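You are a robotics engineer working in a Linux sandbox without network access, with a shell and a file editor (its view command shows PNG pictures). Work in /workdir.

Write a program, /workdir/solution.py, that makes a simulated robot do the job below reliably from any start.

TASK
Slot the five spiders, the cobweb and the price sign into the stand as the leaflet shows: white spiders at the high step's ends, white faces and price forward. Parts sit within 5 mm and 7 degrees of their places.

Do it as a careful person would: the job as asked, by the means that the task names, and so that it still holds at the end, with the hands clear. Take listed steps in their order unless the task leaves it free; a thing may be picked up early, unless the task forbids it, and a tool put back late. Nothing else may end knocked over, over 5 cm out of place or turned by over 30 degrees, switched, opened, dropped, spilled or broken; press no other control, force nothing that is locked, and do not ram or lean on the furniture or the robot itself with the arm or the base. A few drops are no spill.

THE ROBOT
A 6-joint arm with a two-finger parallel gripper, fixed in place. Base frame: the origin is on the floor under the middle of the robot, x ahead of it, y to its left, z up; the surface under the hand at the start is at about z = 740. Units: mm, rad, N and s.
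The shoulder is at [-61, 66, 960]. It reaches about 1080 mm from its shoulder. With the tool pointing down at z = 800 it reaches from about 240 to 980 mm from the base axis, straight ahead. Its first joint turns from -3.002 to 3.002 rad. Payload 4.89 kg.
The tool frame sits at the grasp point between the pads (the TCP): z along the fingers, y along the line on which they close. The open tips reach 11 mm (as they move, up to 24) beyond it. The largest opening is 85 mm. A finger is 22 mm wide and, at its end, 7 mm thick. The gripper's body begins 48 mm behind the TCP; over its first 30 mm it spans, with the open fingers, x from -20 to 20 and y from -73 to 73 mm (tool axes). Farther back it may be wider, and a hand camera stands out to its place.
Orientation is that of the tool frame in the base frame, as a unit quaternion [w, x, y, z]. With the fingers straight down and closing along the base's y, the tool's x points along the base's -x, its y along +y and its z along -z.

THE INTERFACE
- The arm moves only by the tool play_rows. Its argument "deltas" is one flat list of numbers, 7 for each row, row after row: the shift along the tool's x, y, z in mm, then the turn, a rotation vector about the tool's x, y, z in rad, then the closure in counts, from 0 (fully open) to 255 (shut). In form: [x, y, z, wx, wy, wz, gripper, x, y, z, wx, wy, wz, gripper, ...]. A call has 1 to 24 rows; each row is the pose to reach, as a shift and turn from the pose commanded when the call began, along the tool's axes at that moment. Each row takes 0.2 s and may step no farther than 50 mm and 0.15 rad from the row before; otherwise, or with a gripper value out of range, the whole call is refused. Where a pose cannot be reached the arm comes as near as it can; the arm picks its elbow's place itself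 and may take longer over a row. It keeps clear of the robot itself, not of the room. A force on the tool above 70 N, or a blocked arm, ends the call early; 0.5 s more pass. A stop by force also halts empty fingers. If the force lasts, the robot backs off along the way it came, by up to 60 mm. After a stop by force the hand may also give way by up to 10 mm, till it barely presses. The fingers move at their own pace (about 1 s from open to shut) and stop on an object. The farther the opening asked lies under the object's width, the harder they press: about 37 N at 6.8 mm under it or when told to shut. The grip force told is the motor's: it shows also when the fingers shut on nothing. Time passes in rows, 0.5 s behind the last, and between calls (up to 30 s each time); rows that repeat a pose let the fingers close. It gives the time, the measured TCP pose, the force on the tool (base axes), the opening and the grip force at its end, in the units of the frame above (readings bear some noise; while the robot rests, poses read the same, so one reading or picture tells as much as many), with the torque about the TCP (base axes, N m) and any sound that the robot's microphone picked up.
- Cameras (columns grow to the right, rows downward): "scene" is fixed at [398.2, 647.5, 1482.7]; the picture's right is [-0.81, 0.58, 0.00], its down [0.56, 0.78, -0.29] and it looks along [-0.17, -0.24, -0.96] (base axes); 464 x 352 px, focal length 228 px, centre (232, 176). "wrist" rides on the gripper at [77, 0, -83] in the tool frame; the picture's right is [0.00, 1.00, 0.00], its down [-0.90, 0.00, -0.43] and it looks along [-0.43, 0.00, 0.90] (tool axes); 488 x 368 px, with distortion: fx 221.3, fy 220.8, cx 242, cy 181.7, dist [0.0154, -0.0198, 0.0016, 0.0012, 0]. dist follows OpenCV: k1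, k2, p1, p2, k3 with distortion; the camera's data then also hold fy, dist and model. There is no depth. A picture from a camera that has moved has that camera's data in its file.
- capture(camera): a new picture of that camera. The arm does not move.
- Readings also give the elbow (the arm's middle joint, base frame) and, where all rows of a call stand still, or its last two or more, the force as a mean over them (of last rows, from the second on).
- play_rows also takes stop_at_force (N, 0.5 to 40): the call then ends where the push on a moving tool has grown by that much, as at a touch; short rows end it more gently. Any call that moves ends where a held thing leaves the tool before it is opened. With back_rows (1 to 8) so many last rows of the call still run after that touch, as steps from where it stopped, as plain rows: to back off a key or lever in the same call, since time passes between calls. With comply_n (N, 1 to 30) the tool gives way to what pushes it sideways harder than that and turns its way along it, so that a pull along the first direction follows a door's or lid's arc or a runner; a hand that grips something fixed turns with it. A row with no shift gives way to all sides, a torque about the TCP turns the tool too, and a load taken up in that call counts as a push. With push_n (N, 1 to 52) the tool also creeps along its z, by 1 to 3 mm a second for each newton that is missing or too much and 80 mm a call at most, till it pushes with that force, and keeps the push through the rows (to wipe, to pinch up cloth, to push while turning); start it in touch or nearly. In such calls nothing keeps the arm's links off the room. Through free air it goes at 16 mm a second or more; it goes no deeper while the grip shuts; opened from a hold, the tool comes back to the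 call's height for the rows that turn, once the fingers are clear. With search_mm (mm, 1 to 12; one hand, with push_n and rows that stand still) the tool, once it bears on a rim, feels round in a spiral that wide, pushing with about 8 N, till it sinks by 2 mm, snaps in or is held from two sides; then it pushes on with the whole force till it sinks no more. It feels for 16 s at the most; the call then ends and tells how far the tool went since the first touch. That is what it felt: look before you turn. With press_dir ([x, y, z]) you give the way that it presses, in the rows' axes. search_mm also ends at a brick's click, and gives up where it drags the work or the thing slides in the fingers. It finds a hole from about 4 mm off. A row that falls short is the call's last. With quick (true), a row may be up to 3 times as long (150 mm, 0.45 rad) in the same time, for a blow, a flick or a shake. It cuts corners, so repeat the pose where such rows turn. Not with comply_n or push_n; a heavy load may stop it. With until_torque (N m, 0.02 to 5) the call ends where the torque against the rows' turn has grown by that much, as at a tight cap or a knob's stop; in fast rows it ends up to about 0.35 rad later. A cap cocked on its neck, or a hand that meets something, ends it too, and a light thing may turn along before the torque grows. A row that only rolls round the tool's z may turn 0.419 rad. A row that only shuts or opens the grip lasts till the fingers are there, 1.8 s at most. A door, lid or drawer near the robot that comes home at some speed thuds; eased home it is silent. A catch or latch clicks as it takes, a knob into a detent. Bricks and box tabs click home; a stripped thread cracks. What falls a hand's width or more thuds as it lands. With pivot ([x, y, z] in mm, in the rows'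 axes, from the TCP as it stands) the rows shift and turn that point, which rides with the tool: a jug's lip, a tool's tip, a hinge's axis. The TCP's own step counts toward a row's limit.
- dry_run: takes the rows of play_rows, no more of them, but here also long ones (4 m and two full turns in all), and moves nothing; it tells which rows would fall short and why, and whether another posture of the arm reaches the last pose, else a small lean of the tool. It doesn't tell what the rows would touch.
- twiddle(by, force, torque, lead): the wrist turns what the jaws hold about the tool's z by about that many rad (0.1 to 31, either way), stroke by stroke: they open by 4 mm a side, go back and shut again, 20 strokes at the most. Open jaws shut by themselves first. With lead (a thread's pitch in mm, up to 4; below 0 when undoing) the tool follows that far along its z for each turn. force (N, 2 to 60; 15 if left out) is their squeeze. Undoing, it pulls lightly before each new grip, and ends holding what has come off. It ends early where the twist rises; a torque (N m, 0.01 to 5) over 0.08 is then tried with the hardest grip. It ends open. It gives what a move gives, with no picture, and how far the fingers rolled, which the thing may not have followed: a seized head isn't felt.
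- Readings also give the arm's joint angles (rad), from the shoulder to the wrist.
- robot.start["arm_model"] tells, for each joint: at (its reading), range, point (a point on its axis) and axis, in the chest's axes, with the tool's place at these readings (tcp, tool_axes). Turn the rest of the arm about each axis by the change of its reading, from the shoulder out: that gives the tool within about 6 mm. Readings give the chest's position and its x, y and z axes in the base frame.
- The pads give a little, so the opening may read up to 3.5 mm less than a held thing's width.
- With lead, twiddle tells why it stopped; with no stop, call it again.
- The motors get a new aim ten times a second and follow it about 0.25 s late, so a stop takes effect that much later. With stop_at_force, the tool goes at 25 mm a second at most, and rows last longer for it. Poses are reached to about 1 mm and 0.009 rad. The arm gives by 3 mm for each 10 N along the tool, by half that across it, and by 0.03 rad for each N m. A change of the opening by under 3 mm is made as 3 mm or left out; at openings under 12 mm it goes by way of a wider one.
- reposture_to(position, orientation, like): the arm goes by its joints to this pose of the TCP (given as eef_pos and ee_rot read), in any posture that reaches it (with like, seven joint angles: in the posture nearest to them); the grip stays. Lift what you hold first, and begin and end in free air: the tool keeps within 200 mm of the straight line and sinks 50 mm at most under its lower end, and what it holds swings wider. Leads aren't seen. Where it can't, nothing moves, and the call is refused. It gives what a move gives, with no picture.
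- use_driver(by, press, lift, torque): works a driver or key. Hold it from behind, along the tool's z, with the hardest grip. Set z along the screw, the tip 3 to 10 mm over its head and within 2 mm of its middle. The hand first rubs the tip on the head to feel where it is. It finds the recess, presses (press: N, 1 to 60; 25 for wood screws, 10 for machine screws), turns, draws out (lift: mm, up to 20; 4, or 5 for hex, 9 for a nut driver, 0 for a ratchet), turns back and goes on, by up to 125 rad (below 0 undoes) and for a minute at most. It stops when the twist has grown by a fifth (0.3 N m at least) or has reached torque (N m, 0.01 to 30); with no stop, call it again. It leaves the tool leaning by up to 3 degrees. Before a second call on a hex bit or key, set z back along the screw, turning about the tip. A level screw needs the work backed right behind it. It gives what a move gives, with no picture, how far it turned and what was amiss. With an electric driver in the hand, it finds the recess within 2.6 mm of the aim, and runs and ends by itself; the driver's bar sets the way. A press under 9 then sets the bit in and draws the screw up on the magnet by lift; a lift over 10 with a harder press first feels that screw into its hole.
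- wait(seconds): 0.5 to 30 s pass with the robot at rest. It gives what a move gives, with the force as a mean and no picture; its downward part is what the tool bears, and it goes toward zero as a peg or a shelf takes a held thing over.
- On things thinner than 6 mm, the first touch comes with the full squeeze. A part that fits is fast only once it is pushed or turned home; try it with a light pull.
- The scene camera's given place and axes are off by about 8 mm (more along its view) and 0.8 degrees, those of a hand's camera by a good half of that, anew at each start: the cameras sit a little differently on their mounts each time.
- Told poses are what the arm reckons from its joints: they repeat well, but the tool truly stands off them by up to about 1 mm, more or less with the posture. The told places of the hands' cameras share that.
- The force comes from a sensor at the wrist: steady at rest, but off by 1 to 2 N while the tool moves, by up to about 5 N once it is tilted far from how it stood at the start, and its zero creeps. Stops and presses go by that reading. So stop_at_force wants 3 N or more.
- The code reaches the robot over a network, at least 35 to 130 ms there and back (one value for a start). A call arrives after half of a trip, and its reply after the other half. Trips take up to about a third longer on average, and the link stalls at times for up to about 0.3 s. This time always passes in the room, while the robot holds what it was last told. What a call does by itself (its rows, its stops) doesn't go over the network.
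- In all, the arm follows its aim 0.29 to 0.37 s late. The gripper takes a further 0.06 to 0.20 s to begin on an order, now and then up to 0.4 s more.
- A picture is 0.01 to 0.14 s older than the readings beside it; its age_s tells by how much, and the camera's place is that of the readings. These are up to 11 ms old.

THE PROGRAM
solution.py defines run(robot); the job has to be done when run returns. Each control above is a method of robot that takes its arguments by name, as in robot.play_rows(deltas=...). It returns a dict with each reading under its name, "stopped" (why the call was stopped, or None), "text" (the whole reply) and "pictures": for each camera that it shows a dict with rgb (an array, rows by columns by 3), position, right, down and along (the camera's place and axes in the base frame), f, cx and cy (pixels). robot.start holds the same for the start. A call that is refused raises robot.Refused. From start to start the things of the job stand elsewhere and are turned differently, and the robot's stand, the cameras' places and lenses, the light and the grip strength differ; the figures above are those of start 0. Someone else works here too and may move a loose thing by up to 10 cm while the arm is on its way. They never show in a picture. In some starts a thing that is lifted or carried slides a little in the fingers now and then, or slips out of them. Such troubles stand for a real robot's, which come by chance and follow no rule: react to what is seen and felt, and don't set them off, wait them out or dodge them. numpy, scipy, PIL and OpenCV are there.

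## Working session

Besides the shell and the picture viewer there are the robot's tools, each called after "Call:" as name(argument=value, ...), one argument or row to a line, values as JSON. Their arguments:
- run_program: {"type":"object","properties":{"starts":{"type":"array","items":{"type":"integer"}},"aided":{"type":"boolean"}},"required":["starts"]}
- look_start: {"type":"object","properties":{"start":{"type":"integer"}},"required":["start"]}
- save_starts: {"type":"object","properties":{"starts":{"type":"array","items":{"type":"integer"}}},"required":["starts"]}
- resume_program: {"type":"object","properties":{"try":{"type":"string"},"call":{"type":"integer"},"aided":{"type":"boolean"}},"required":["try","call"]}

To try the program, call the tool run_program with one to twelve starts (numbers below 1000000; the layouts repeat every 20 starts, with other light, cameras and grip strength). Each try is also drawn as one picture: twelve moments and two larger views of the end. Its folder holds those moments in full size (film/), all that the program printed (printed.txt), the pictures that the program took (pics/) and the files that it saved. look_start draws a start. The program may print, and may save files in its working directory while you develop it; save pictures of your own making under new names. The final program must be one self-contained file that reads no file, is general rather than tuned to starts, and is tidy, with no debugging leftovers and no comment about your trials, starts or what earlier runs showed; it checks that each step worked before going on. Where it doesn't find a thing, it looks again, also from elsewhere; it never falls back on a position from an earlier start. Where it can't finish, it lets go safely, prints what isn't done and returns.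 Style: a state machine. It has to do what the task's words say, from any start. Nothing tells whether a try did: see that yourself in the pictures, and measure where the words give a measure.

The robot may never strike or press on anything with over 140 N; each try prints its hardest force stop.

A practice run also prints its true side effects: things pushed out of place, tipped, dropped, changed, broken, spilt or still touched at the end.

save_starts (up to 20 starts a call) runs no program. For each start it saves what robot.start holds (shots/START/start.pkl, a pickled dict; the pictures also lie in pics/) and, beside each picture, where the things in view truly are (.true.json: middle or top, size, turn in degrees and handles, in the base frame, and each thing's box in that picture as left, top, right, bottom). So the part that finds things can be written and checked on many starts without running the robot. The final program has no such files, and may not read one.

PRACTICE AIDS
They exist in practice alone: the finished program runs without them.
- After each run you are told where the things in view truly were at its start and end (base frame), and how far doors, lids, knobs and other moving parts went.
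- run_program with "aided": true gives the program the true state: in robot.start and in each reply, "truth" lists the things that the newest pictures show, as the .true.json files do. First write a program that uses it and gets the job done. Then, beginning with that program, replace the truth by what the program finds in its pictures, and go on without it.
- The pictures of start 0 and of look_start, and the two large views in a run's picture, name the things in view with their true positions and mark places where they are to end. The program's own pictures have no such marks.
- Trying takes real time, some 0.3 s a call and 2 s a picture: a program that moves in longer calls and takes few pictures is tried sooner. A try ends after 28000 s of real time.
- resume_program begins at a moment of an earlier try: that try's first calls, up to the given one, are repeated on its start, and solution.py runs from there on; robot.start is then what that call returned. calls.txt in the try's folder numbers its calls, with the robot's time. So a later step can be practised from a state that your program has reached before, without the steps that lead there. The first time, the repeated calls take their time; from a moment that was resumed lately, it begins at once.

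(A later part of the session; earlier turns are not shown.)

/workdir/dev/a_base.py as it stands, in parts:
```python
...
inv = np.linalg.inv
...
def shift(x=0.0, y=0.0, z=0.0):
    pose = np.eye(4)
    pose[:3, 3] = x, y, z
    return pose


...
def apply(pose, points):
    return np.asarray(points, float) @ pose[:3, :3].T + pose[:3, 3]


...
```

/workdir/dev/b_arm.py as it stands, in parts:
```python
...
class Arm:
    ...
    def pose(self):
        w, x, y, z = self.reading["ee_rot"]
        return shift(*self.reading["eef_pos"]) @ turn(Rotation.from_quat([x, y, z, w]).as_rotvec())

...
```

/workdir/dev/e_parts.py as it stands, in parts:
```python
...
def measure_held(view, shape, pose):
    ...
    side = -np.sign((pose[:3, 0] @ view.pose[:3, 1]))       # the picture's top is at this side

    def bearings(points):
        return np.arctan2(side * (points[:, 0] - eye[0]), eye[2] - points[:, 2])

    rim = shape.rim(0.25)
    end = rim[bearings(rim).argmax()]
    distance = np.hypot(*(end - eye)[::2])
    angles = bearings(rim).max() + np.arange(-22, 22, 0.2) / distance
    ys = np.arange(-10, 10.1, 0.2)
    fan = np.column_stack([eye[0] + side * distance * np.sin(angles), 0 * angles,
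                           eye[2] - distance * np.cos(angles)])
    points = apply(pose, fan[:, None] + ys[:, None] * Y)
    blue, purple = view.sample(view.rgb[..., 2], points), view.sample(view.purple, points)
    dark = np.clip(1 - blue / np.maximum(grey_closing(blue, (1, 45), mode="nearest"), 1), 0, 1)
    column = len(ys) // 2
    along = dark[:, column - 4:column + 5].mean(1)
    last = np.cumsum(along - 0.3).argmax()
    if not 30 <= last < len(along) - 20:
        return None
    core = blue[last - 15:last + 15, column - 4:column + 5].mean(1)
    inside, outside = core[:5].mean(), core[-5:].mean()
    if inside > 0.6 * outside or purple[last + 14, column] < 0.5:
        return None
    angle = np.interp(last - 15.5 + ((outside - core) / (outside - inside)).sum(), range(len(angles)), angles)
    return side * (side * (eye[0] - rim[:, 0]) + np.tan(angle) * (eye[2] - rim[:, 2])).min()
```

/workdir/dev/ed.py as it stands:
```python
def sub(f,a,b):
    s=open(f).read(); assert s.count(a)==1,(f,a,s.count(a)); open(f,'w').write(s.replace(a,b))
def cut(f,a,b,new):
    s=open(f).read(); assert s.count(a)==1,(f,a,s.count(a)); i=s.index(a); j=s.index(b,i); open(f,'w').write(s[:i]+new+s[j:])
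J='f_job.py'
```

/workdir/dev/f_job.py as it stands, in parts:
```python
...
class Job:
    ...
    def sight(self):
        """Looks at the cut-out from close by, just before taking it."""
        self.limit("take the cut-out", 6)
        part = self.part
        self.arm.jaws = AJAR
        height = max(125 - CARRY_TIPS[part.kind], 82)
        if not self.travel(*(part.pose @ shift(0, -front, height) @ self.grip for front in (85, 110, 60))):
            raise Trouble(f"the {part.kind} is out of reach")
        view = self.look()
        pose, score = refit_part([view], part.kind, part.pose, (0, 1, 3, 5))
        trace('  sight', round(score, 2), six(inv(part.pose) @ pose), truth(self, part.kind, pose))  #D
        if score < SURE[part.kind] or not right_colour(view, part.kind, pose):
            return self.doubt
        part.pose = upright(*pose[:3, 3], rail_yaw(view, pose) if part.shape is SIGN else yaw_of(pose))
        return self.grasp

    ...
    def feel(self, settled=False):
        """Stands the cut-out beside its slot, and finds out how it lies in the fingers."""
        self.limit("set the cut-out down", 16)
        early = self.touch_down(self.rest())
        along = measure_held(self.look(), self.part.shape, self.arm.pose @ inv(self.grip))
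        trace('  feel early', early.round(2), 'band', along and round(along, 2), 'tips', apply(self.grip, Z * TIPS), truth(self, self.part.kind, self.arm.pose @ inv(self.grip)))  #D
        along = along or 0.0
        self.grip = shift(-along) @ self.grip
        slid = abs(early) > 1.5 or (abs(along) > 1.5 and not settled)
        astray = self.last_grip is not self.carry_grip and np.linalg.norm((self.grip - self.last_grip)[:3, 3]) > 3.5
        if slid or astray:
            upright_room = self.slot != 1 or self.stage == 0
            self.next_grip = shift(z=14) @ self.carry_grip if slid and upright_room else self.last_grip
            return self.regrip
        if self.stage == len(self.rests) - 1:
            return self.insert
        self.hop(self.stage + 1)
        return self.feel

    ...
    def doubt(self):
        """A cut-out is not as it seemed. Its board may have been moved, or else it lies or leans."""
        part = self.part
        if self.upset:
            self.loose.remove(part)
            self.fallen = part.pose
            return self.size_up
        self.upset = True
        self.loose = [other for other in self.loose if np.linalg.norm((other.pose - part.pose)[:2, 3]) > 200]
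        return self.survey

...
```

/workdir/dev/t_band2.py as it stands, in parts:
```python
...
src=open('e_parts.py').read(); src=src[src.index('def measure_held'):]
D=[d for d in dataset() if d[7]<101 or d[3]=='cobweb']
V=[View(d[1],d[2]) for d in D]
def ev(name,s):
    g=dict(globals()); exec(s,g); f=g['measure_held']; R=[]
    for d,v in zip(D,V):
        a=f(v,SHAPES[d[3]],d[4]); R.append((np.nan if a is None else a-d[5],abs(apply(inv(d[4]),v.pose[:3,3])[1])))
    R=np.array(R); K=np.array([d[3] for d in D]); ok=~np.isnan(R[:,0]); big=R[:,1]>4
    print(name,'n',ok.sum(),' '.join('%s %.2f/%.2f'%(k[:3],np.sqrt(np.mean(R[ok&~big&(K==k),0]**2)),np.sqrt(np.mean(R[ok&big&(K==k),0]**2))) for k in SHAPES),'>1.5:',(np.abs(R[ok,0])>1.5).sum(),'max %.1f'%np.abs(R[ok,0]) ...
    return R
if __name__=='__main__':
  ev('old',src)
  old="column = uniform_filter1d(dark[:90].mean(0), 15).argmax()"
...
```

```bash
cd /workdir/dev && python - <<'E'
from ed import *
cut(J,'''        part = self.part
        if self.upset:''','''        self.upset = True
        self.loose = [other''','''        part, self.fallen = self.part, self.part.pose
        if self.upset:
            self.loose.remove(part)
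            return self.size_up
''')
cut(J,'''        if slid or astray:''','''        if self.stage == len(self.rests) - 1:''','''        if slid and self.stage > 0:         # in front of the cobweb there is no room to take it from above
            return self.return_to_rest
        if slid or astray:
            self.next_grip = shift(z=14) @ self.carry_grip if slid else self.last_grip
            return self.regrip
''')
E
rm -f /tmp/band.pkl; cat > t_band3.py <<'E'
exec(open('t_band2.py').read().split("if __name__=='__main__':\n  ev")[0])
def show(R):
    print([(d[0],d[5],round(r,1)) for d,r in zip(D,R[:,0]) if abs(r)>2][:10]); print(' none:',[(d[0][4:],d[5]) for d,r in zip(D,R[:,0]) if np.isnan(r) and not (d[8]==1 and abs(d[4][2,3])>0 and abs(apply(inv(d[4]),V[D.index(d) if False else 0].pose[:3,3])[0])<0) and d[8]!=1][:10])
show(ev('now',src))
s=src.replace('np.arange(-22, 22, 0.2)','np.arange(-34, 34, 0.2)').replace("last = np.cumsum(along - 0.3).argmax()","last = np.flatnonzero(np.r_[True, uniform_filter1d(along, 11) > 0.3])[-1]")
R=ev('wide',s); show(R); print([(d[5],round(r,1)) for d,r in zip(D,R[:,0]) if abs(d[5])>6 and not np.isnan(r)])
E
cat /tmp/bash_jobs.1000/4babf64f80eb/stdout
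```

```text
2
```

```bash
cat /tmp/bash_jobs.1000/4babf64f80eb/stdout /tmp/bash_jobs.1000/4babf64f80eb/stderr; ps aux | grep t_search | head
```

```text
2
agent    10902  0.0  0.0   4320  2652 ?        S    01:11   0:00 grep t_search
```

```bash
cat /tmp/bash_jobs.1000/4babf64f80eb/stdout; cd /workdir/dev; python t_band3.py 2>&1 | cut -c1-600
```

```text
2
BAD 037_start40/v060.pkl whi tilt 158 off 336 n9 old 0.37 new 0.34 err 328 146s
ok  037_start40/v110.pkl bro tilt 6 off 5 n3 old 0.75 new 0.75 err 2 48s
BAD 037_start40/v117.pkl bro tilt 6 off 1 n9 old 0.50 new 0.51 err 2 177s
ok  037_start40/v137.pkl pri tilt 75 off 27 n3 old 0.75 new 0.75 err 2 32s
ok  037_start41/v047.pkl whi tilt 119 off 66 n3 old 0.87 new 0.87 err 1 11s
ok  037_start41/v113.pkl pri tilt 62 off 4 n3 old 0.75 new 0.75 err 3 31s
BAD 037_start42/v014.pkl cob tilt 49 off 239 n9 old 0.31 new 0.24 err 349 244s
BAD 037_start47/v014.pkl cob tilt 170 off 179 n9 old 0.27 new 0.26 err 208 239s
BAD 037_start51/v018.pkl cob tilt 0 off 251 n13 old 0.26 new 0.18 err 281 265s
ok  037_start51/v047.pkl bro tilt 0 off 229 n12 old 0.60 new 0.76 err 1 207s
BAD 037_start51/v089.pkl whi tilt 180 off 348 n9 old 0.35 new 0.28 err 254 145s
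BAD 037_start51/v183.pkl pri tilt 180 off 335 n3 old 0.69 new 0.69 err 484 30s
ok  037_start53/v014.pkl cob tilt 2 off 189 n2 old 0.70 new 0.70 err 1 60s
ok  037_start53/v061.pkl whi tilt 108 off 37 n3 old 0.78 new 0.78 err 2 58s
BAD 037_start53/v068.pkl whi tilt 169 off 654 n15 old 0.40 new 0.31 err 840 284s
ok  037_start53/v085.pkl bro tilt 84 off 10 n3 old 0.76 new 0.76 err 3 58s
ok  037_start53/v122.pkl pri tilt 71 off 11 n3 old 0.87 new 0.87 err 6 5s
BAD 039_start82/v014.pkl cob tilt 119 off 14 n10 old 0.30 new 0.26 err 115 259s
ok  039_start82/v047.pkl bro tilt 115 off 76 n3 old 0.95 new 0.95 err 1 11s
ok  039_start82/v100.pkl whi tilt 23 off 187 n3 old 0.65 new 0.95 err 0 12s
ok  039_start84/v018.pkl bro tilt 116 off 20 n3 old 0.91 new 0.91 err 1 11s
ok  039_start86/v041.pkl whi tilt 97 off 29 n15 old 0.34 new 0.71 err 2 279s
ok  039_start88/v018.pkl bro tilt 67 off 50 n3 old 0.94 new 0.94 err 2 11s
BAD 039_start88/v077.pkl pri tilt 45 off 201 n3 old 0.78 new 0.78 err 447 28s
BAD 039_start89/v017.pkl bro tilt 180 off 243 n15 old 0.41 new 0.32 err 791 287s
BAD 039_start90/v087.pkl bro tilt 104 off 41 n3 old 0.61 new 0.61 err 20 52s
14 26
Still running in the background as job /tmp/bash_jobs.1000/f7f8bf0ba582 (pid 10934).
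```

```bash
cd /workdir; ls | tail -20; cat /tmp/bash_jobs.1000/f7f8bf0ba582/stdout | tail -30; cat /tmp/bash_jobs.1000/f7f8bf0ba582/rc; wc -l dev/*.py; cat dev/mk.sh dev/final.sh
```

```text
dev
pics
runs
shots
solution.py
start0
tmp
2
BAD 037_start40/v060.pkl whi tilt 158 off 336 n9 old 0.37 new 0.34 err 328 146s
ok  037_start40/v110.pkl bro tilt 6 off 5 n3 old 0.75 new 0.75 err 2 48s
BAD 037_start40/v117.pkl bro tilt 6 off 1 n9 old 0.50 new 0.51 err 2 177s
ok  037_start40/v137.pkl pri tilt 75 off 27 n3 old 0.75 new 0.75 err 2 32s
ok  037_start41/v047.pkl whi tilt 119 off 66 n3 old 0.87 new 0.87 err 1 11s
ok  037_start41/v113.pkl pri tilt 62 off 4 n3 old 0.75 new 0.75 err 3 31s
BAD 037_start42/v014.pkl cob tilt 49 off 239 n9 old 0.31 new 0.24 err 349 244s
BAD 037_start47/v014.pkl cob tilt 170 off 179 n9 old 0.27 new 0.26 err 208 239s
BAD 037_start51/v018.pkl cob tilt 0 off 251 n13 old 0.26 new 0.18 err 281 265s
ok  037_start51/v047.pkl bro tilt 0 off 229 n12 old 0.60 new 0.76 err 1 207s
BAD 037_start51/v089.pkl whi tilt 180 off 348 n9 old 0.35 new 0.28 err 254 145s
BAD 037_start51/v183.pkl pri tilt 180 off 335 n3 old 0.69 new 0.69 err 484 30s
ok  037_start53/v014.pkl cob tilt 2 off 189 n2 old 0.70 new 0.70 err 1 60s
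ok  037_start53/v061.pkl whi tilt 108 off 37 n3 old 0.78 new 0.78 err 2 58s
BAD 037_start53/v068.pkl whi tilt 169 off 654 n15 old 0.40 new 0.31 err 840 284s
ok  037_start53/v085.pkl bro tilt 84 off 10 n3 old 0.76 new 0.76 err 3 58s
ok  037_start53/v122.pkl pri tilt 71 off 11 n3 old 0.87 new 0.87 err 6 5s
BAD 039_start82/v014.pkl cob tilt 119 off 14 n10 old 0.30 new 0.26 err 115 259s
ok  039_start82/v047.pkl bro tilt 115 off 76 n3 old 0.95 new 0.95 err 1 11s
ok  039_start82/v100.pkl whi tilt 23 off 187 n3 old 0.65 new 0.95 err 0 12s
ok  039_start84/v018.pkl bro tilt 116 off 20 n3 old 0.91 new 0.91 err 1 11s
ok  039_start86/v041.pkl whi tilt 97 off 29 n15 old 0.34 new 0.71 err 2 279s
ok  039_start88/v018.pkl bro tilt 67 off 50 n3 old 0.94 new 0.94 err 2 11s
BAD 039_start88/v077.pkl pri tilt 45 off 201 n3 old 0.78 new 0.78 err 447 28s
BAD 039_start89/v017.pkl bro tilt 180 off 243 n15 old 0.41 new 0.32 err 791 287s
BAD 039_start90/v087.pkl bro tilt 104 off 41 n3 old 0.61 new 0.61 err 20 52s
14 26
    62 dev/a_base.py
   193 dev/b_arm.py
    89 dev/c_shapes.py
   197 dev/d_view.py
    70 dev/dbg.py
    38 dev/e_collect.py
    25 dev/e_drop.py
   247 dev/e_parts.py
    15 dev/e_reach.py
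    18 dev/e_swing.py
    15 dev/e_t.py
     5 dev/ed.py
   772 dev/f_job.py
    18 dev/load.py
    26 dev/t_ba.py
    23 dev/t_band.py
    19 dev/t_band2.py
     6 dev/t_band3.py
    16 dev/t_cal.py
    25 dev/t_cal2.py
    14 dev/t_f2.py
     9 dev/t_fall.py
    23 dev/t_hand.py
     8 dev/t_k.py
    19 dev/t_lay.py
     3 dev/t_r2.py
    28 dev/t_rail.py
    20 dev/t_res.py
    19 dev/t_room.py
    35 dev/t_route.py
    14 dev/t_scan.py
    23 dev/t_score.py
    57 dev/t_score2.py
    12 dev/t_score3.py
    33 dev/t_search.py
    10 dev/t_shape.py
    19 dev/t_sign.py
    32 dev/t_sim.py
  2257 total
cd /workdir/dev
cat a_base.py b_arm.py c_shapes.py d_view.py e_parts.py f_job.py dbg.py $1 > ../solution.py
python -c "import ast;ast.parse(open('../solution.py').read())"
cd /workdir/dev
cat a_base.py b_arm.py c_shapes.py d_view.py e_parts.py f_job.py | grep -v '#D$' > ../solution.py
python -m pyflakes ../solution.py 2>/dev/null; python -c "import ast;ast.parse(open('../solution.py').read())"; wc ../solution.pycat: /tmp/bash_jobs.1000/f7f8bf0ba582/rc: No such file or directory
```

```bash
cd /workdir/dev; cat a_base.py b_arm.py
```

```text
"""Slots five spiders, a cobweb and a price sign into a stepped stand, in the leaflet's order.

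Lengths are in mm, angles in rad, poses are 4x4 matrices in the base frame. The stand and the
cut-outs share one convention: x to the right seen from the front, y to the back, z up.
"""
from contextlib import suppress
from functools import lru_cache
from itertools import product

import cv2
import numpy as np
from scipy.ndimage import grey_closing, map_coordinates, uniform_filter, uniform_filter1d
from scipy.optimize import least_squares, minimize
from scipy.spatial.transform import Rotation
from scipy.stats import siegelslopes

# ---------------------------------------------------------------- geometry

X, Y, Z = np.eye(3)
inv = np.linalg.inv
rad = np.radians


def shift(x=0.0, y=0.0, z=0.0):
    pose = np.eye(4)
    pose[:3, 3] = x, y, z
    return pose


def turn(vector):
    pose = np.eye(4)
    pose[:3, :3] = cv2.Rodrigues(np.array(vector, float))[0]
    return pose


def upright(x, y, z, yaw):
    return shift(x, y, z) @ turn(Z * yaw)


def apply(pose, points):
    return np.asarray(points, float) @ pose[:3, :3].T + pose[:3, 3]


def yaw_of(pose):
    return np.arctan2(-pose[0, 1], pose[1, 1])


def wrap(angle):
    return (angle + np.pi) % (2 * np.pi) - np.pi


def attitude(yaw, tilt=0.0, lean=0.0):
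    """The tool pointing down, then tilted in the plane of its pads and leant across it."""
    return turn(Z * yaw) @ turn(X * lean) @ turn(Y * (np.pi - tilt))


def angles_of(pose):
    yaw, lean = yaw_of(pose), np.arcsin(pose[2, 1])
    along = attitude(yaw, 0, lean)[:3, :3].T @ pose[:3, 2]
    return np.array([yaw, np.arctan2(-along[0], along[2]), lean])


# ---------------------------------------------------------------- the arm

TABLE = 740.0
TIPS = 24.0                         # shut finger tips beyond the TCP
SHOULDER = np.array([60.0, 0.0, 960.0])     # on the first joint's axis
ARM_FOLDED, ARM_LENGTH = 165.0, 805.0
WRIST_BACK, WRIST_ASIDE, WRIST_AHEAD = 242.0, 134.0, 100.0
CAMERA = shift(77, 0, -83) @ turn(Y * -0.4446) @ turn(Z * np.pi / 2)
OPEN, AJAR, FREE, LOOSE, SHUT = 0, 180, 215, 238, 255
HAND = np.array([                   # boxes round the hand in the tool frame: middle, half size
    [0, 0, 5, 11, 20, 19], [0, 0, -30, 20, 55, 18], [0, 0, -65, 20, 70, 20],
    [0, 0, -114, 40, 45, 36], [70, 0, -85, 38, 18, 25], [0, 0, -225, 55, 55, 80]], float)
SLIM_HAND = np.vstack([[[0, 0, TIPS - (near + far) / 2, 11 if far < 50 else 20, half, (far - near) / 2]
                        for near, far, half in ((0, 18, 12), (18, 38, 19), (38, 49, 34), (49, 62, 46), (62, 76, 57))],
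                       [0, 0, -70, 20, 67, 18], HAND[3:]])
WIDE_HAND = np.vstack([[0, 0, -8, 11, 48, 10], [0, 0, -35, 15, 70, 17], [0, 0, -65, 20, 73, 20], HAND[3:]])


class Trouble(Exception):
    """A step could not be done. The text says why."""


class Dropped(Trouble):
    """The fingers lost what they held."""


def jaws_for(opening):
    return round(SHUT - 3 * opening)


def tips_at(opening):
    """How far the finger tips reach beyond the TCP at an opening."""
    return np.sqrt(57.5 ** 2 - (opening / 2 - 5.7) ** 2) - 33


def polar(position):
    x, y = position[:2] - SHOULDER[:2]
    return np.hypot(x, y), np.arctan2(y, x)


def heading(pose):
    """The first joint's angle at a tool pose."""
    radius, bearing = polar(apply(pose, -Z * WRIST_BACK))
    return bearing - np.arcsin(min(1.0, WRIST_ASIDE / radius))


def wrist_roll(pose):
    """The last joint's angle at a tool pose. It cannot pass through half a turn."""
    across = turn(Z * heading(pose))[:3, 1]
    return np.arctan2(across @ pose[:3, 0], across @ pose[:3, 1])


def stretch(pose):
    """From the shoulder to the fourth joint at a tool pose: how far out, and how far up."""
    outward, across = turn(Z * heading(pose))[:3, :2].T
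    ahead = np.cross(pose[:3, 2], across)
    joint = apply(pose, -Z * WRIST_BACK) - WRIST_AHEAD * ahead / np.linalg.norm(ahead) - SHOULDER
    return joint @ outward, joint[2]


def within_reach(pose):
    """The pose, drawn toward the base as far as the stretched arm needs it."""
    out, up = stretch(pose)
    return shift(*turn(Z * heading(pose))[:3, 0] * min(0, np.sqrt(ARM_LENGTH ** 2 - up ** 2) - out)) @ pose


def leeway(pose):
    """Roughly how far the tool can go from a pose before a joint is at its end."""
    span = np.hypot(*stretch(pose))
    return min(span - ARM_FOLDED, ARM_LENGTH + 8 - span, 100 * (2.97 - abs(wrist_roll(pose))))


def line(start, goal, step, bow=0.0, hump=0.0):
    """Poses from start to goal, turning the way round that the wrist allows.

    The way is straight, or bowed away from the base and humped upward by so much.
    """
    first, last = (np.r_[pose[:3, 3], angles_of(pose)] for pose in (start, goal))
    for values, pose in ((first, start), (last, goal)):
        values[3] = heading(pose) + wrap(values[3] - heading(pose))
    change = last - first
    length = np.linalg.norm(change[:3]) + 3 * (abs(bow) + hump)
    count = int(max(length / step, np.abs(change[3:]).sum() / 0.12)) + 1
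    detour = apply(turn(Z * polar(first + change / 2)[1]), [bow, 0, hump])
    poses = []
    for share in np.arange(1, count + 1) / count:
        values = first + change * share
        poses.append(shift(*values[:3] + detour * np.sin(np.pi * share)) @ attitude(*values[3:]))
    return poses


def clearance(pose, boxes, points):
    """How near boxes that ride with the tool come to any of the points."""
    beyond = np.abs(apply(inv(pose), points)[:, None] - boxes[:, :3]) - boxes[:, 3:]
    return np.linalg.norm(np.maximum(beyond, 0), axis=2).min()


def lowest(pose, boxes):
    """How far down boxes that ride with the tool reach."""
    return (apply(pose, boxes[:, :3])[:, 2] - boxes[:, 3:] @ np.abs(pose[2, :3])).min()


def looking(eye, target, yaw):
    """The tool pose that puts the hand camera at eye, facing target."""
    along = (target - eye) / np.linalg.norm(target - eye)
    right = turn(Z * yaw)[:3, 1]
    right = right - along * (right @ along)
    right /= np.linalg.norm(right)
    camera = shift(*eye)
    camera[:3, :3] = np.column_stack([right, np.cross(along, right), along])
    return camera @ inv(CAMERA)


class Arm:
    def __init__(self, robot):
        self.robot = robot
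        self.reading = robot.start
        self.jaws, self.shut = OPEN, False

    @property
    def pose(self):
        w, x, y, z = self.reading["ee_rot"]
        return shift(*self.reading["eef_pos"]) @ turn(Rotation.from_quat([x, y, z, w]).as_rotvec())

    @property
    def force(self):
        return np.array(self.reading["wrist_force"])

    @property
    def holding(self):
        return self.jaws == SHUT and self.reading["finger_gap"] > 1.2

    def rows(self, poses):
        back, rows, before = inv(self.pose), [], np.zeros(3)
        for pose in poses:
            step = back @ pose
            vector = Rotation.from_matrix(step[:3, :3]).as_rotvec()
            if np.linalg.norm(vector - before) > np.pi:     # past half a turn: go on the same way round
                vector *= 1 - 2 * np.pi / np.linalg.norm(vector)
            rows += [*step[:3, 3], *vector, self.jaws]
            before = vector
        return [float(value) for value in rows]

    def can_follow(self, path):
        sparse = [path[i] for i in np.unique(np.linspace(0, len(path) - 1, 24).astype(int))]
        try:
            reply = self.robot.dry_run(deltas=self.rows(sparse))
            if reply.get("would fall short"): trace('  dry', reply['text'].replace('\n', ' | ')[17:120], sparse[-1][:3, 3].round())  #D
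            return not reply.get("would fall short")
        except self.robot.Refused:
            trace('  dry refused')  #D
            return False

    def follow(self, path, stop_at=None):
        """Goes through these poses. Tells whether a touch of stop_at newtons ended it early."""
        options = {"stop_at_force": stop_at} if stop_at else {}
        held = self.holding and self.shut
        self.shut = self.jaws == SHUT
        for part in np.array_split(path, -(-len(path) // 24)):
            try:
                self.reading = self.robot.play_rows(deltas=self.rows(part), **options)
            except self.robot.Refused as refusal:
                raise Trouble(f"a move was refused: {refusal}")
            stopped = self.reading["stopped"]
            if (held and not self.holding) or "left the tool" in (stopped or ""):
                raise Dropped("it slipped out of the fingers")
            if stopped and stop_at and "as was asked" in stopped:
                return True
            if stopped or "out of reach" in self.reading["text"]:
                trace('  !!', self.reading['text'].replace('\n', ' | '))  #D
                raise Trouble(stopped or "the arm fell short")
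        return False

    def move(self, goal, step=40.0, stop_at=None):
        return self.follow(line(self.pose, goal, step), stop_at)

    def rise(self, height, step=40.0):
        self.move(shift(z=height) @ self.pose, step)

    def set_jaws(self, jaws):
        self.jaws = jaws
        self.follow([self.pose])

    def load(self):
        """The upward force on the tool at rest, and the torque about the vertical."""
        self.follow([self.pose] * 3)
        return np.array([self.force[2], self.reading["torque"][2]])

    def picture(self):
        self.follow([self.pose])
        return self.robot.capture(camera="wrist")["pictures"]["wrist"]
```

```bash
cd /workdir/dev; cat c_shapes.py d_view.py
```

```text
# ---------------------------------------------------------------- the things

STEPS = ((-70.0, -10.0, 19.0), (-10.0, 70.0, 64.0))     # front edge, back edge, height
HALF_LENGTH = 205.0
SLOTS = np.array([[0, 53.7, 64], [0, 13.7, 64], [-137.6, 13.7, 64], [137.6, 13.7, 64],
                  [-105, -42.2, 19], [105, -42.2, 19], [0, -42.2, 19]])
MARKS = SLOTS + [[-0.3, -0.1, 0], [0, 0, 0], [0.5, 0.1, 0], [0.4, 0.1, 0],      # where the slots look darkest
                 [-0.3, 0, 0], [0, 0.1, 0], [-0.1, -0.1, 0]]
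SLOT_LENGTHS = np.array([37.0] * 6 + [24.5])
SLOT_DEPTH = 9.8
RAIL_DEPTH = 8.0
RAIL_FLOOR = 13.0       # how high above the table a cut-out stands on its board


class Shape:
    """A flat cut-out, drawn from the right half of its outline and of its holes.

    stroke is how wide its solid parts mostly are. But for its tab it looks the same when turned
    about the height hub by a whole turn over sides. waist is a width and its height, where it
    can be pinched by its edges.
    """

    GRAIN = 4           # cells per mm
    LEFT, BOTTOM = -80, -10

    def __init__(self, half_outline, holes, stroke, hub, sides, waist):
        self.stroke, self.hub, self.waist = stroke, hub, waist
        self.alike = [shift(z=hub) @ turn(Y * 2 * np.pi * side / sides) @ shift(z=-hub) for side in range(sides)]
        half = np.reshape(half_outline, (-1, 2)).astype(float)
        self.outline = np.vstack([half, half[::-1] * [-1, 1]])
        self.height, self.crown = half[:, 1].max(), half[-1, 1]
        self.mask = np.zeros((190 * self.GRAIN, 160 * self.GRAIN + 1), np.uint8)
        self.fill(self.outline, 1)
        for hole in holes:
            for side in (1, -1):
                self.fill(np.reshape(hole, (-1, 2)) * [side, 1], 0)

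    def fill(self, polygon, value):
        corners = np.round((polygon - [self.LEFT, self.BOTTOM]) * self.GRAIN).astype(np.int32)
        cv2.fillPoly(self.mask, [corners], value)

    @lru_cache(maxsize=None)
    def template(self, across, up, blur, bottom=12):
        """Points on and round the face, from bottom up, and how much of the face each shows."""
        cover = cv2.GaussianBlur(np.float32(self.mask), (0, 0), blur * self.GRAIN / 2,
                                 sigmaY=blur * self.GRAIN)
        away = cv2.distanceTransform(1 - self.mask, cv2.DIST_L2, 3) / self.GRAIN
        x, z = np.meshgrid(np.arange(-(75 // across) * across, 76, across), np.arange(bottom, 175, up))
        cells = np.int32((z - self.BOTTOM) * self.GRAIN), np.int32((x - self.LEFT) * self.GRAIN)
        near = away[cells] < 8
        return np.stack([x, 0 * x - 1.5, z], -1)[near], cover[cells][near]

    @lru_cache(maxsize=None)
    def rim(self, spacing):
        """Evenly spaced points along the outline."""
        loop = np.vstack([self.outline, self.outline[:1]])
        way = np.r_[0, np.cumsum(np.linalg.norm(np.diff(loop, axis=0), axis=1))]
        stops = np.arange(0, way[-1], spacing)
        return np.column_stack([np.interp(stops, way, loop[:, 0]), 0 * stops, np.interp(stops, way, loop[:, 1])])


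def web_holes():
    """The cobweb's openings: four rings of them between eight spokes."""
    holes = []
    for angle in np.arange(-2, 3) * np.pi / 4:
        out, side = np.array([np.cos(angle), np.sin(angle)]), np.array([-np.sin(angle), np.cos(angle)])
        for inner, outer in ((4, 15), (18, 31), (34, 47), (50, 63.5)):
            holes.append([[0, 98.5] + out * r + side * sign * (r * np.tan(np.pi / 8) - 1.6)
                          for r, sign in ((inner, 1), (outer, 1), (outer, -1), (inner, -1))])
    return holes


SPIDER = Shape(
    [17.7, 0, 17.7, 9.5, 22, 9.5, 30, 26, 33, 29, 37, 30.7, 42, 31, 48, 29.5, 53, 26, 57, 21.5,
     60, 20.3, 62.5, 22, 63, 25, 61, 29, 55, 35, 48, 38.5, 42, 39.5, 33, 38, 33, 46, 38, 49,
     45, 50, 52, 48.5, 57, 44.5, 60, 42, 63, 43, 64, 46, 62, 50.5, 56, 56, 47, 58.5, 39, 58,
     31, 55, 30, 63, 38, 68.5, 45, 70, 51, 68.5, 56, 65, 59, 64.3, 61.5, 66.5, 61.5, 70, 57, 75,
     51, 78, 45, 78.7, 36, 76.5, 26, 69.3, 20, 75.5, 23, 82, 28, 87, 34, 89, 39, 87.7, 42, 87.7,
     45, 90, 45, 93, 41, 96.5, 34, 98, 27, 96, 20, 90, 15, 83, 12.5, 78.5, 6, 79.5, 0, 80],
    [[2, 55, 5, 63, 13, 66, 20, 63, 24, 55, 21, 48, 15, 44, 13.5, 50, 9, 52.5, 4, 49],
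     [0, 21.5, 9, 23, 16, 28, 19.5, 36.5, 0, 34]], 
    stroke=30, hub=50, sides=1, waist=(66, 42.8))
COBWEB = Shape([17.7, 0, 17.7, 9.8, 20, 10, 12, 19, 27.5, 32, 66.5, 71, 66.5, 126, 27.5, 165],
               web_holes(), stroke=8, hub=98.5, sides=8, waist=(40, 4))
SIGN = Shape([11.5, 0, 11.5, 9, 23, 9, 27.2, 10.8, 29, 15, 29, 51, 27.2, 55.2, 23, 57], [],
             stroke=60, hub=33, sides=2, waist=(58, 35))
SHAPES = {"cobweb": COBWEB, "brown spider": SPIDER, "white spider": SPIDER, "price sign": SIGN}


# ---------------------------------------------------------------- pictures


def ramp(value, low, high):
    return np.clip((value - low) / (high - low), 0, 1).astype(np.float32)


class View:
    """One picture with its camera. mount is how the camera sits off its told place."""

    def __init__(self, picture, mount=np.eye(4)):
        axes = np.column_stack([picture[key] for key in ("right", "down", "along")])
        self.told = shift(*picture["position"]) @ turn(Rotation.from_matrix(axes).as_rotvec())
        self.mount = mount
        self.focal = np.array([picture["f"], picture.get("fy", picture["f"])])
        self.centre = np.array([picture["cx"], picture["cy"]])
        self.dist = np.array(picture.get("dist", np.zeros(5)), float)
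        rgb = picture["rgb"].astype(np.float32) + 8
        chroma = np.log(rgb / rgb[..., 1:2])
        grey = (np.abs(chroma).max(2) < 0.2) & (rgb[..., 1] > 60) & (rgb.max(2) < 255)
        self.rgb = rgb / np.exp(np.median(chroma[grey], 0)) if grey.any() else rgb
        soft = cv2.GaussianBlur(self.rgb, (0, 0), 0.7)
        self.light = soft[..., 1]
        self.red, self.blue = np.log(soft[..., 0] / self.light), np.log(soft[..., 2] / self.light)
        self.purple = ramp(np.minimum(2 * self.red, self.blue), 0.15, 0.35)
        self.marks = self.slot_marks()

    @property
    def pose(self):
        return self.told @ self.mount

    def project(self, points):
        local = apply(inv(self.pose), points)
        flat = np.clip(local[..., :2] / np.maximum(local[..., 2:], 1.0), -2, 2)
        x, y = flat[..., 0], flat[..., 1]
        r = x * x + y * y
        k1, k2, p1, p2, k3 = self.dist
        gain = 1 + r * (k1 + r * (k2 + r * k3))
        bent = np.stack([x * gain + 2 * p1 * x * y + p2 * (r + 2 * x * x),
                         y * gain + 2 * p2 * x * y + p1 * (r + 2 * y * y)], -1)
        return bent * self.focal + self.centre

    def rays(self, pixels):
        flat = ((np.reshape(pixels, (-1, 1, 2)) - self.centre) / self.focal).astype(float)
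        flat = cv2.undistortPoints(flat, np.eye(3), self.dist).reshape(-1, 2)
        return np.column_stack([flat, np.ones(len(flat))]) @ self.pose[:3, :3].T

    def on_level(self, pixels, height):
        eye, rays = self.pose[:3, 3], self.rays(pixels)
        return eye + rays * ((height - eye[2]) / rays[:, 2:])

    def sample(self, layer, points):
        """A layer's values where these points show; 0 outside the picture."""
        u, v = np.moveaxis(self.project(points), -1, 0)
        return map_coordinates(layer, [v, u], order=1)

    def slot_marks(self):
        """Pixels and darkness of each dark mark that lies within purple."""
        blue = self.rgb[..., 2]
        dark = 1 - blue / cv2.morphologyEx(blue, cv2.MORPH_CLOSE, np.ones((13, 13)))
        count, labels, stats, _ = cv2.connectedComponentsWithStats(np.uint8(dark > 0.3))
        marks = []
        for label in range(1, count):
            left, top, width, height, area = stats[label]
            box = np.s_[top - 4:top + height + 4, left - 4:left + width + 4]
            if not 10 <= area <= 900 or labels[box].shape != (height + 8, width + 8):
                continue
            mark = np.uint8(labels[box] == label)
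            near, far = (cv2.dilate(mark, np.ones((size, size))) > 0 for size in (3, 7))
            if (self.purple[box][far & ~near] > 0.35).mean() > 0.95:
                v, u = np.nonzero(near)
                marks.append((np.column_stack([u + left - 4, v + top - 4]),
                              np.maximum(dark[box][near] - 0.08, 0)))
        return marks

    def measure_mark(self, mark, height):
        """Middle, direction and length of a mark on a level."""
        pixels, darkness = mark
        points = self.on_level(pixels, height)
        weights = darkness * apply(inv(self.pose), points)[:, 2] ** 3
        middle = np.average(points, 0, weights)
        spread, axes = np.linalg.eigh(np.cov(points[:, :2].T, aweights=weights, ddof=0))
        length = np.sqrt(12 * (spread[1] - spread[0]) + 9)
        return middle, np.arctan2(axes[1, 1], axes[0, 1]), length


# ---------------------------------------------------------------- finding the stand


def step_points(inset, spacing):
    """Points on the steps' tops."""
    return np.array([[x, y, z] for front, back, z in STEPS
                     for x in np.linspace(inset - HALF_LENGTH, HALF_LENGTH - inset, spacing)
                     for y in np.linspace(front + inset, back - inset, 5)])


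def stand_agreement(view, stand):
    """Purple on the steps' tops counts for a pose, anything grey there against it."""
    grey = ramp(view.light, 60, 90) * ramp(np.abs(view.blue), 0.25, 0.15)
    return view.sample(view.purple - 2 * grey, apply(stand, step_points(4, 30))).mean()


def match_slots(view, stand, reach):
    """Slot number and pixel of each slot that shows within reach of where it should."""
    places, matches = apply(stand, MARKS), []
    for mark in view.marks:
        slot = np.linalg.norm(view.project(places) - mark[0].mean(0), axis=1).argmin()
        middle, direction, length = view.measure_mark(mark, places[slot, 2])
        if (np.linalg.norm(middle - places[slot]) < reach and abs(length - SLOT_LENGTHS[slot]) < 3
                and abs(np.sin(direction - yaw_of(stand))) < 0.15):
            matches.append((slot, view.project(middle)))
    return matches


def guess_stand(view, table):
    """Tries each mark as each slot, and gives the pose that explains the picture best."""
    best, best_score = None, 0.25
    for mark in view.marks:
        for slot, length in zip(SLOTS, SLOT_LENGTHS):
            middle, direction, seen = view.measure_mark(mark, table + slot[2])
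            for yaw in (direction, direction + np.pi) if abs(seen - length) < 4 else ():
                stand = upright(*middle, yaw) @ shift(*-slot)
                score = stand_agreement(view, stand)
                if score > 0.2:
                    score += 0.1 * (len(match_slots(view, stand, 10)) - 1)
                if score > best_score:
                    best, best_score = stand, score
    return best


def edge_turn(view, stand):
    """How far the steps' long outer edges are turned against a pose; None if too little shows."""
    xs, ys = np.meshgrid(np.arange(-190, 191, 5.0), np.arange(-8, 8.1, 0.5), indexing="ij")
    slopes = []
    for edge, outward, height in ((STEPS[0][0], -1, STEPS[0][2]), (STEPS[1][1], 1, STEPS[1][2])):
        points = apply(stand, np.stack([xs, edge + outward * ys, 0 * xs + height], -1))
        purple, light = view.sample(view.purple, points), view.sample(view.light, points)
        good = (purple[:, :4].min(1) > 0.9) & (purple[:, -4:].max(1) < 0.1) & (light[:, -1] > 0)
        if good.sum() > 20:
            slopes.append(siegelslopes(outward * purple[good].sum(1) / 2, xs[good, 0])[0])
    return np.mean(slopes) if slopes else None


def fit_stand(view, stand, slot):
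    """Corrects a pose by the slots that show, to fit best at this one. None if none shows."""
    matches = match_slots(view, stand, 6)
    if not matches:
        return None
    slots = MARKS[[number for number, _ in matches]]
    seen = np.array([view.on_level(pixel, stand[2, 3] + SLOTS[number, 2])[0] for number, pixel in matches])
    if np.ptp(slots[:, 0]) > 90:
        twist = np.polyfit(slots[:, 0], (apply(inv(stand), seen) - slots)[:, 1], 1)[0]
    else:
        twist = edge_turn(view, stand) or 0.0
    stand = stand @ turn(Z * twist)
    weights = 1 / (40 + np.linalg.norm(slots - SLOTS[slot], axis=1))
    return shift(*np.average(seen - apply(stand, slots), 0, weights)) @ stand


def spot_stand(view):
    """Roughly where the largest purple patch of a picture lies; None if there is none."""
    count, labels, stats, _ = cv2.connectedComponentsWithStats(
        cv2.morphologyEx(np.uint8(view.purple > 0.5), cv2.MORPH_CLOSE, np.ones((7, 7))))
    if count < 2:
        return None
    v, u = np.nonzero(labels == 1 + stats[1:, 4].argmax())
    points = view.on_level(np.column_stack([u, v]), TABLE + 45)
    middle, size, _ = cv2.minAreaRect(np.float32(points[:, :2]))
    return np.r_[middle, TABLE] if 150 < max(size) < 550 else None


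def calibrate(views, stand):
    """Fits the camera's mount and the stand's pose to slots seen from many sides.

    Gives both, or None if the pictures do not agree.
    """
    values = np.r_[np.zeros(6), stand[:3, 3], yaw_of(stand)]

    def unpack(values):
        for view in views:
            view.mount = shift(*values[:3]) @ turn(values[3:6])
        return views[0].mount, upright(*values[6:])

    def errors(values):
        places = apply(unpack(values)[1], MARKS)
        misses = [view.project(places[slot]) - pixel for view, slot, pixel in seen]
        return np.r_[np.ravel(misses), values[:3] / 30, values[3:6] * 10, (values[8] - TABLE) / 30]

    for reach in (20, 5, 2):
        stand = unpack(values)[1]
        seen = [(view, *match) for view in views for match in match_slots(view, stand, reach)]
        values = least_squares(errors, values, loss="soft_l1", f_scale=0.3, x_scale="jac").x
    trace('cal', len(views), len(seen), np.std(errors(values)).round(2), values.tolist())  #D
    agreed = len({id(view) for view, _, _ in seen}) == len(views) > 3 and len(seen) > 2.4 * len(views)
    return unpack(values) if agreed else None
```

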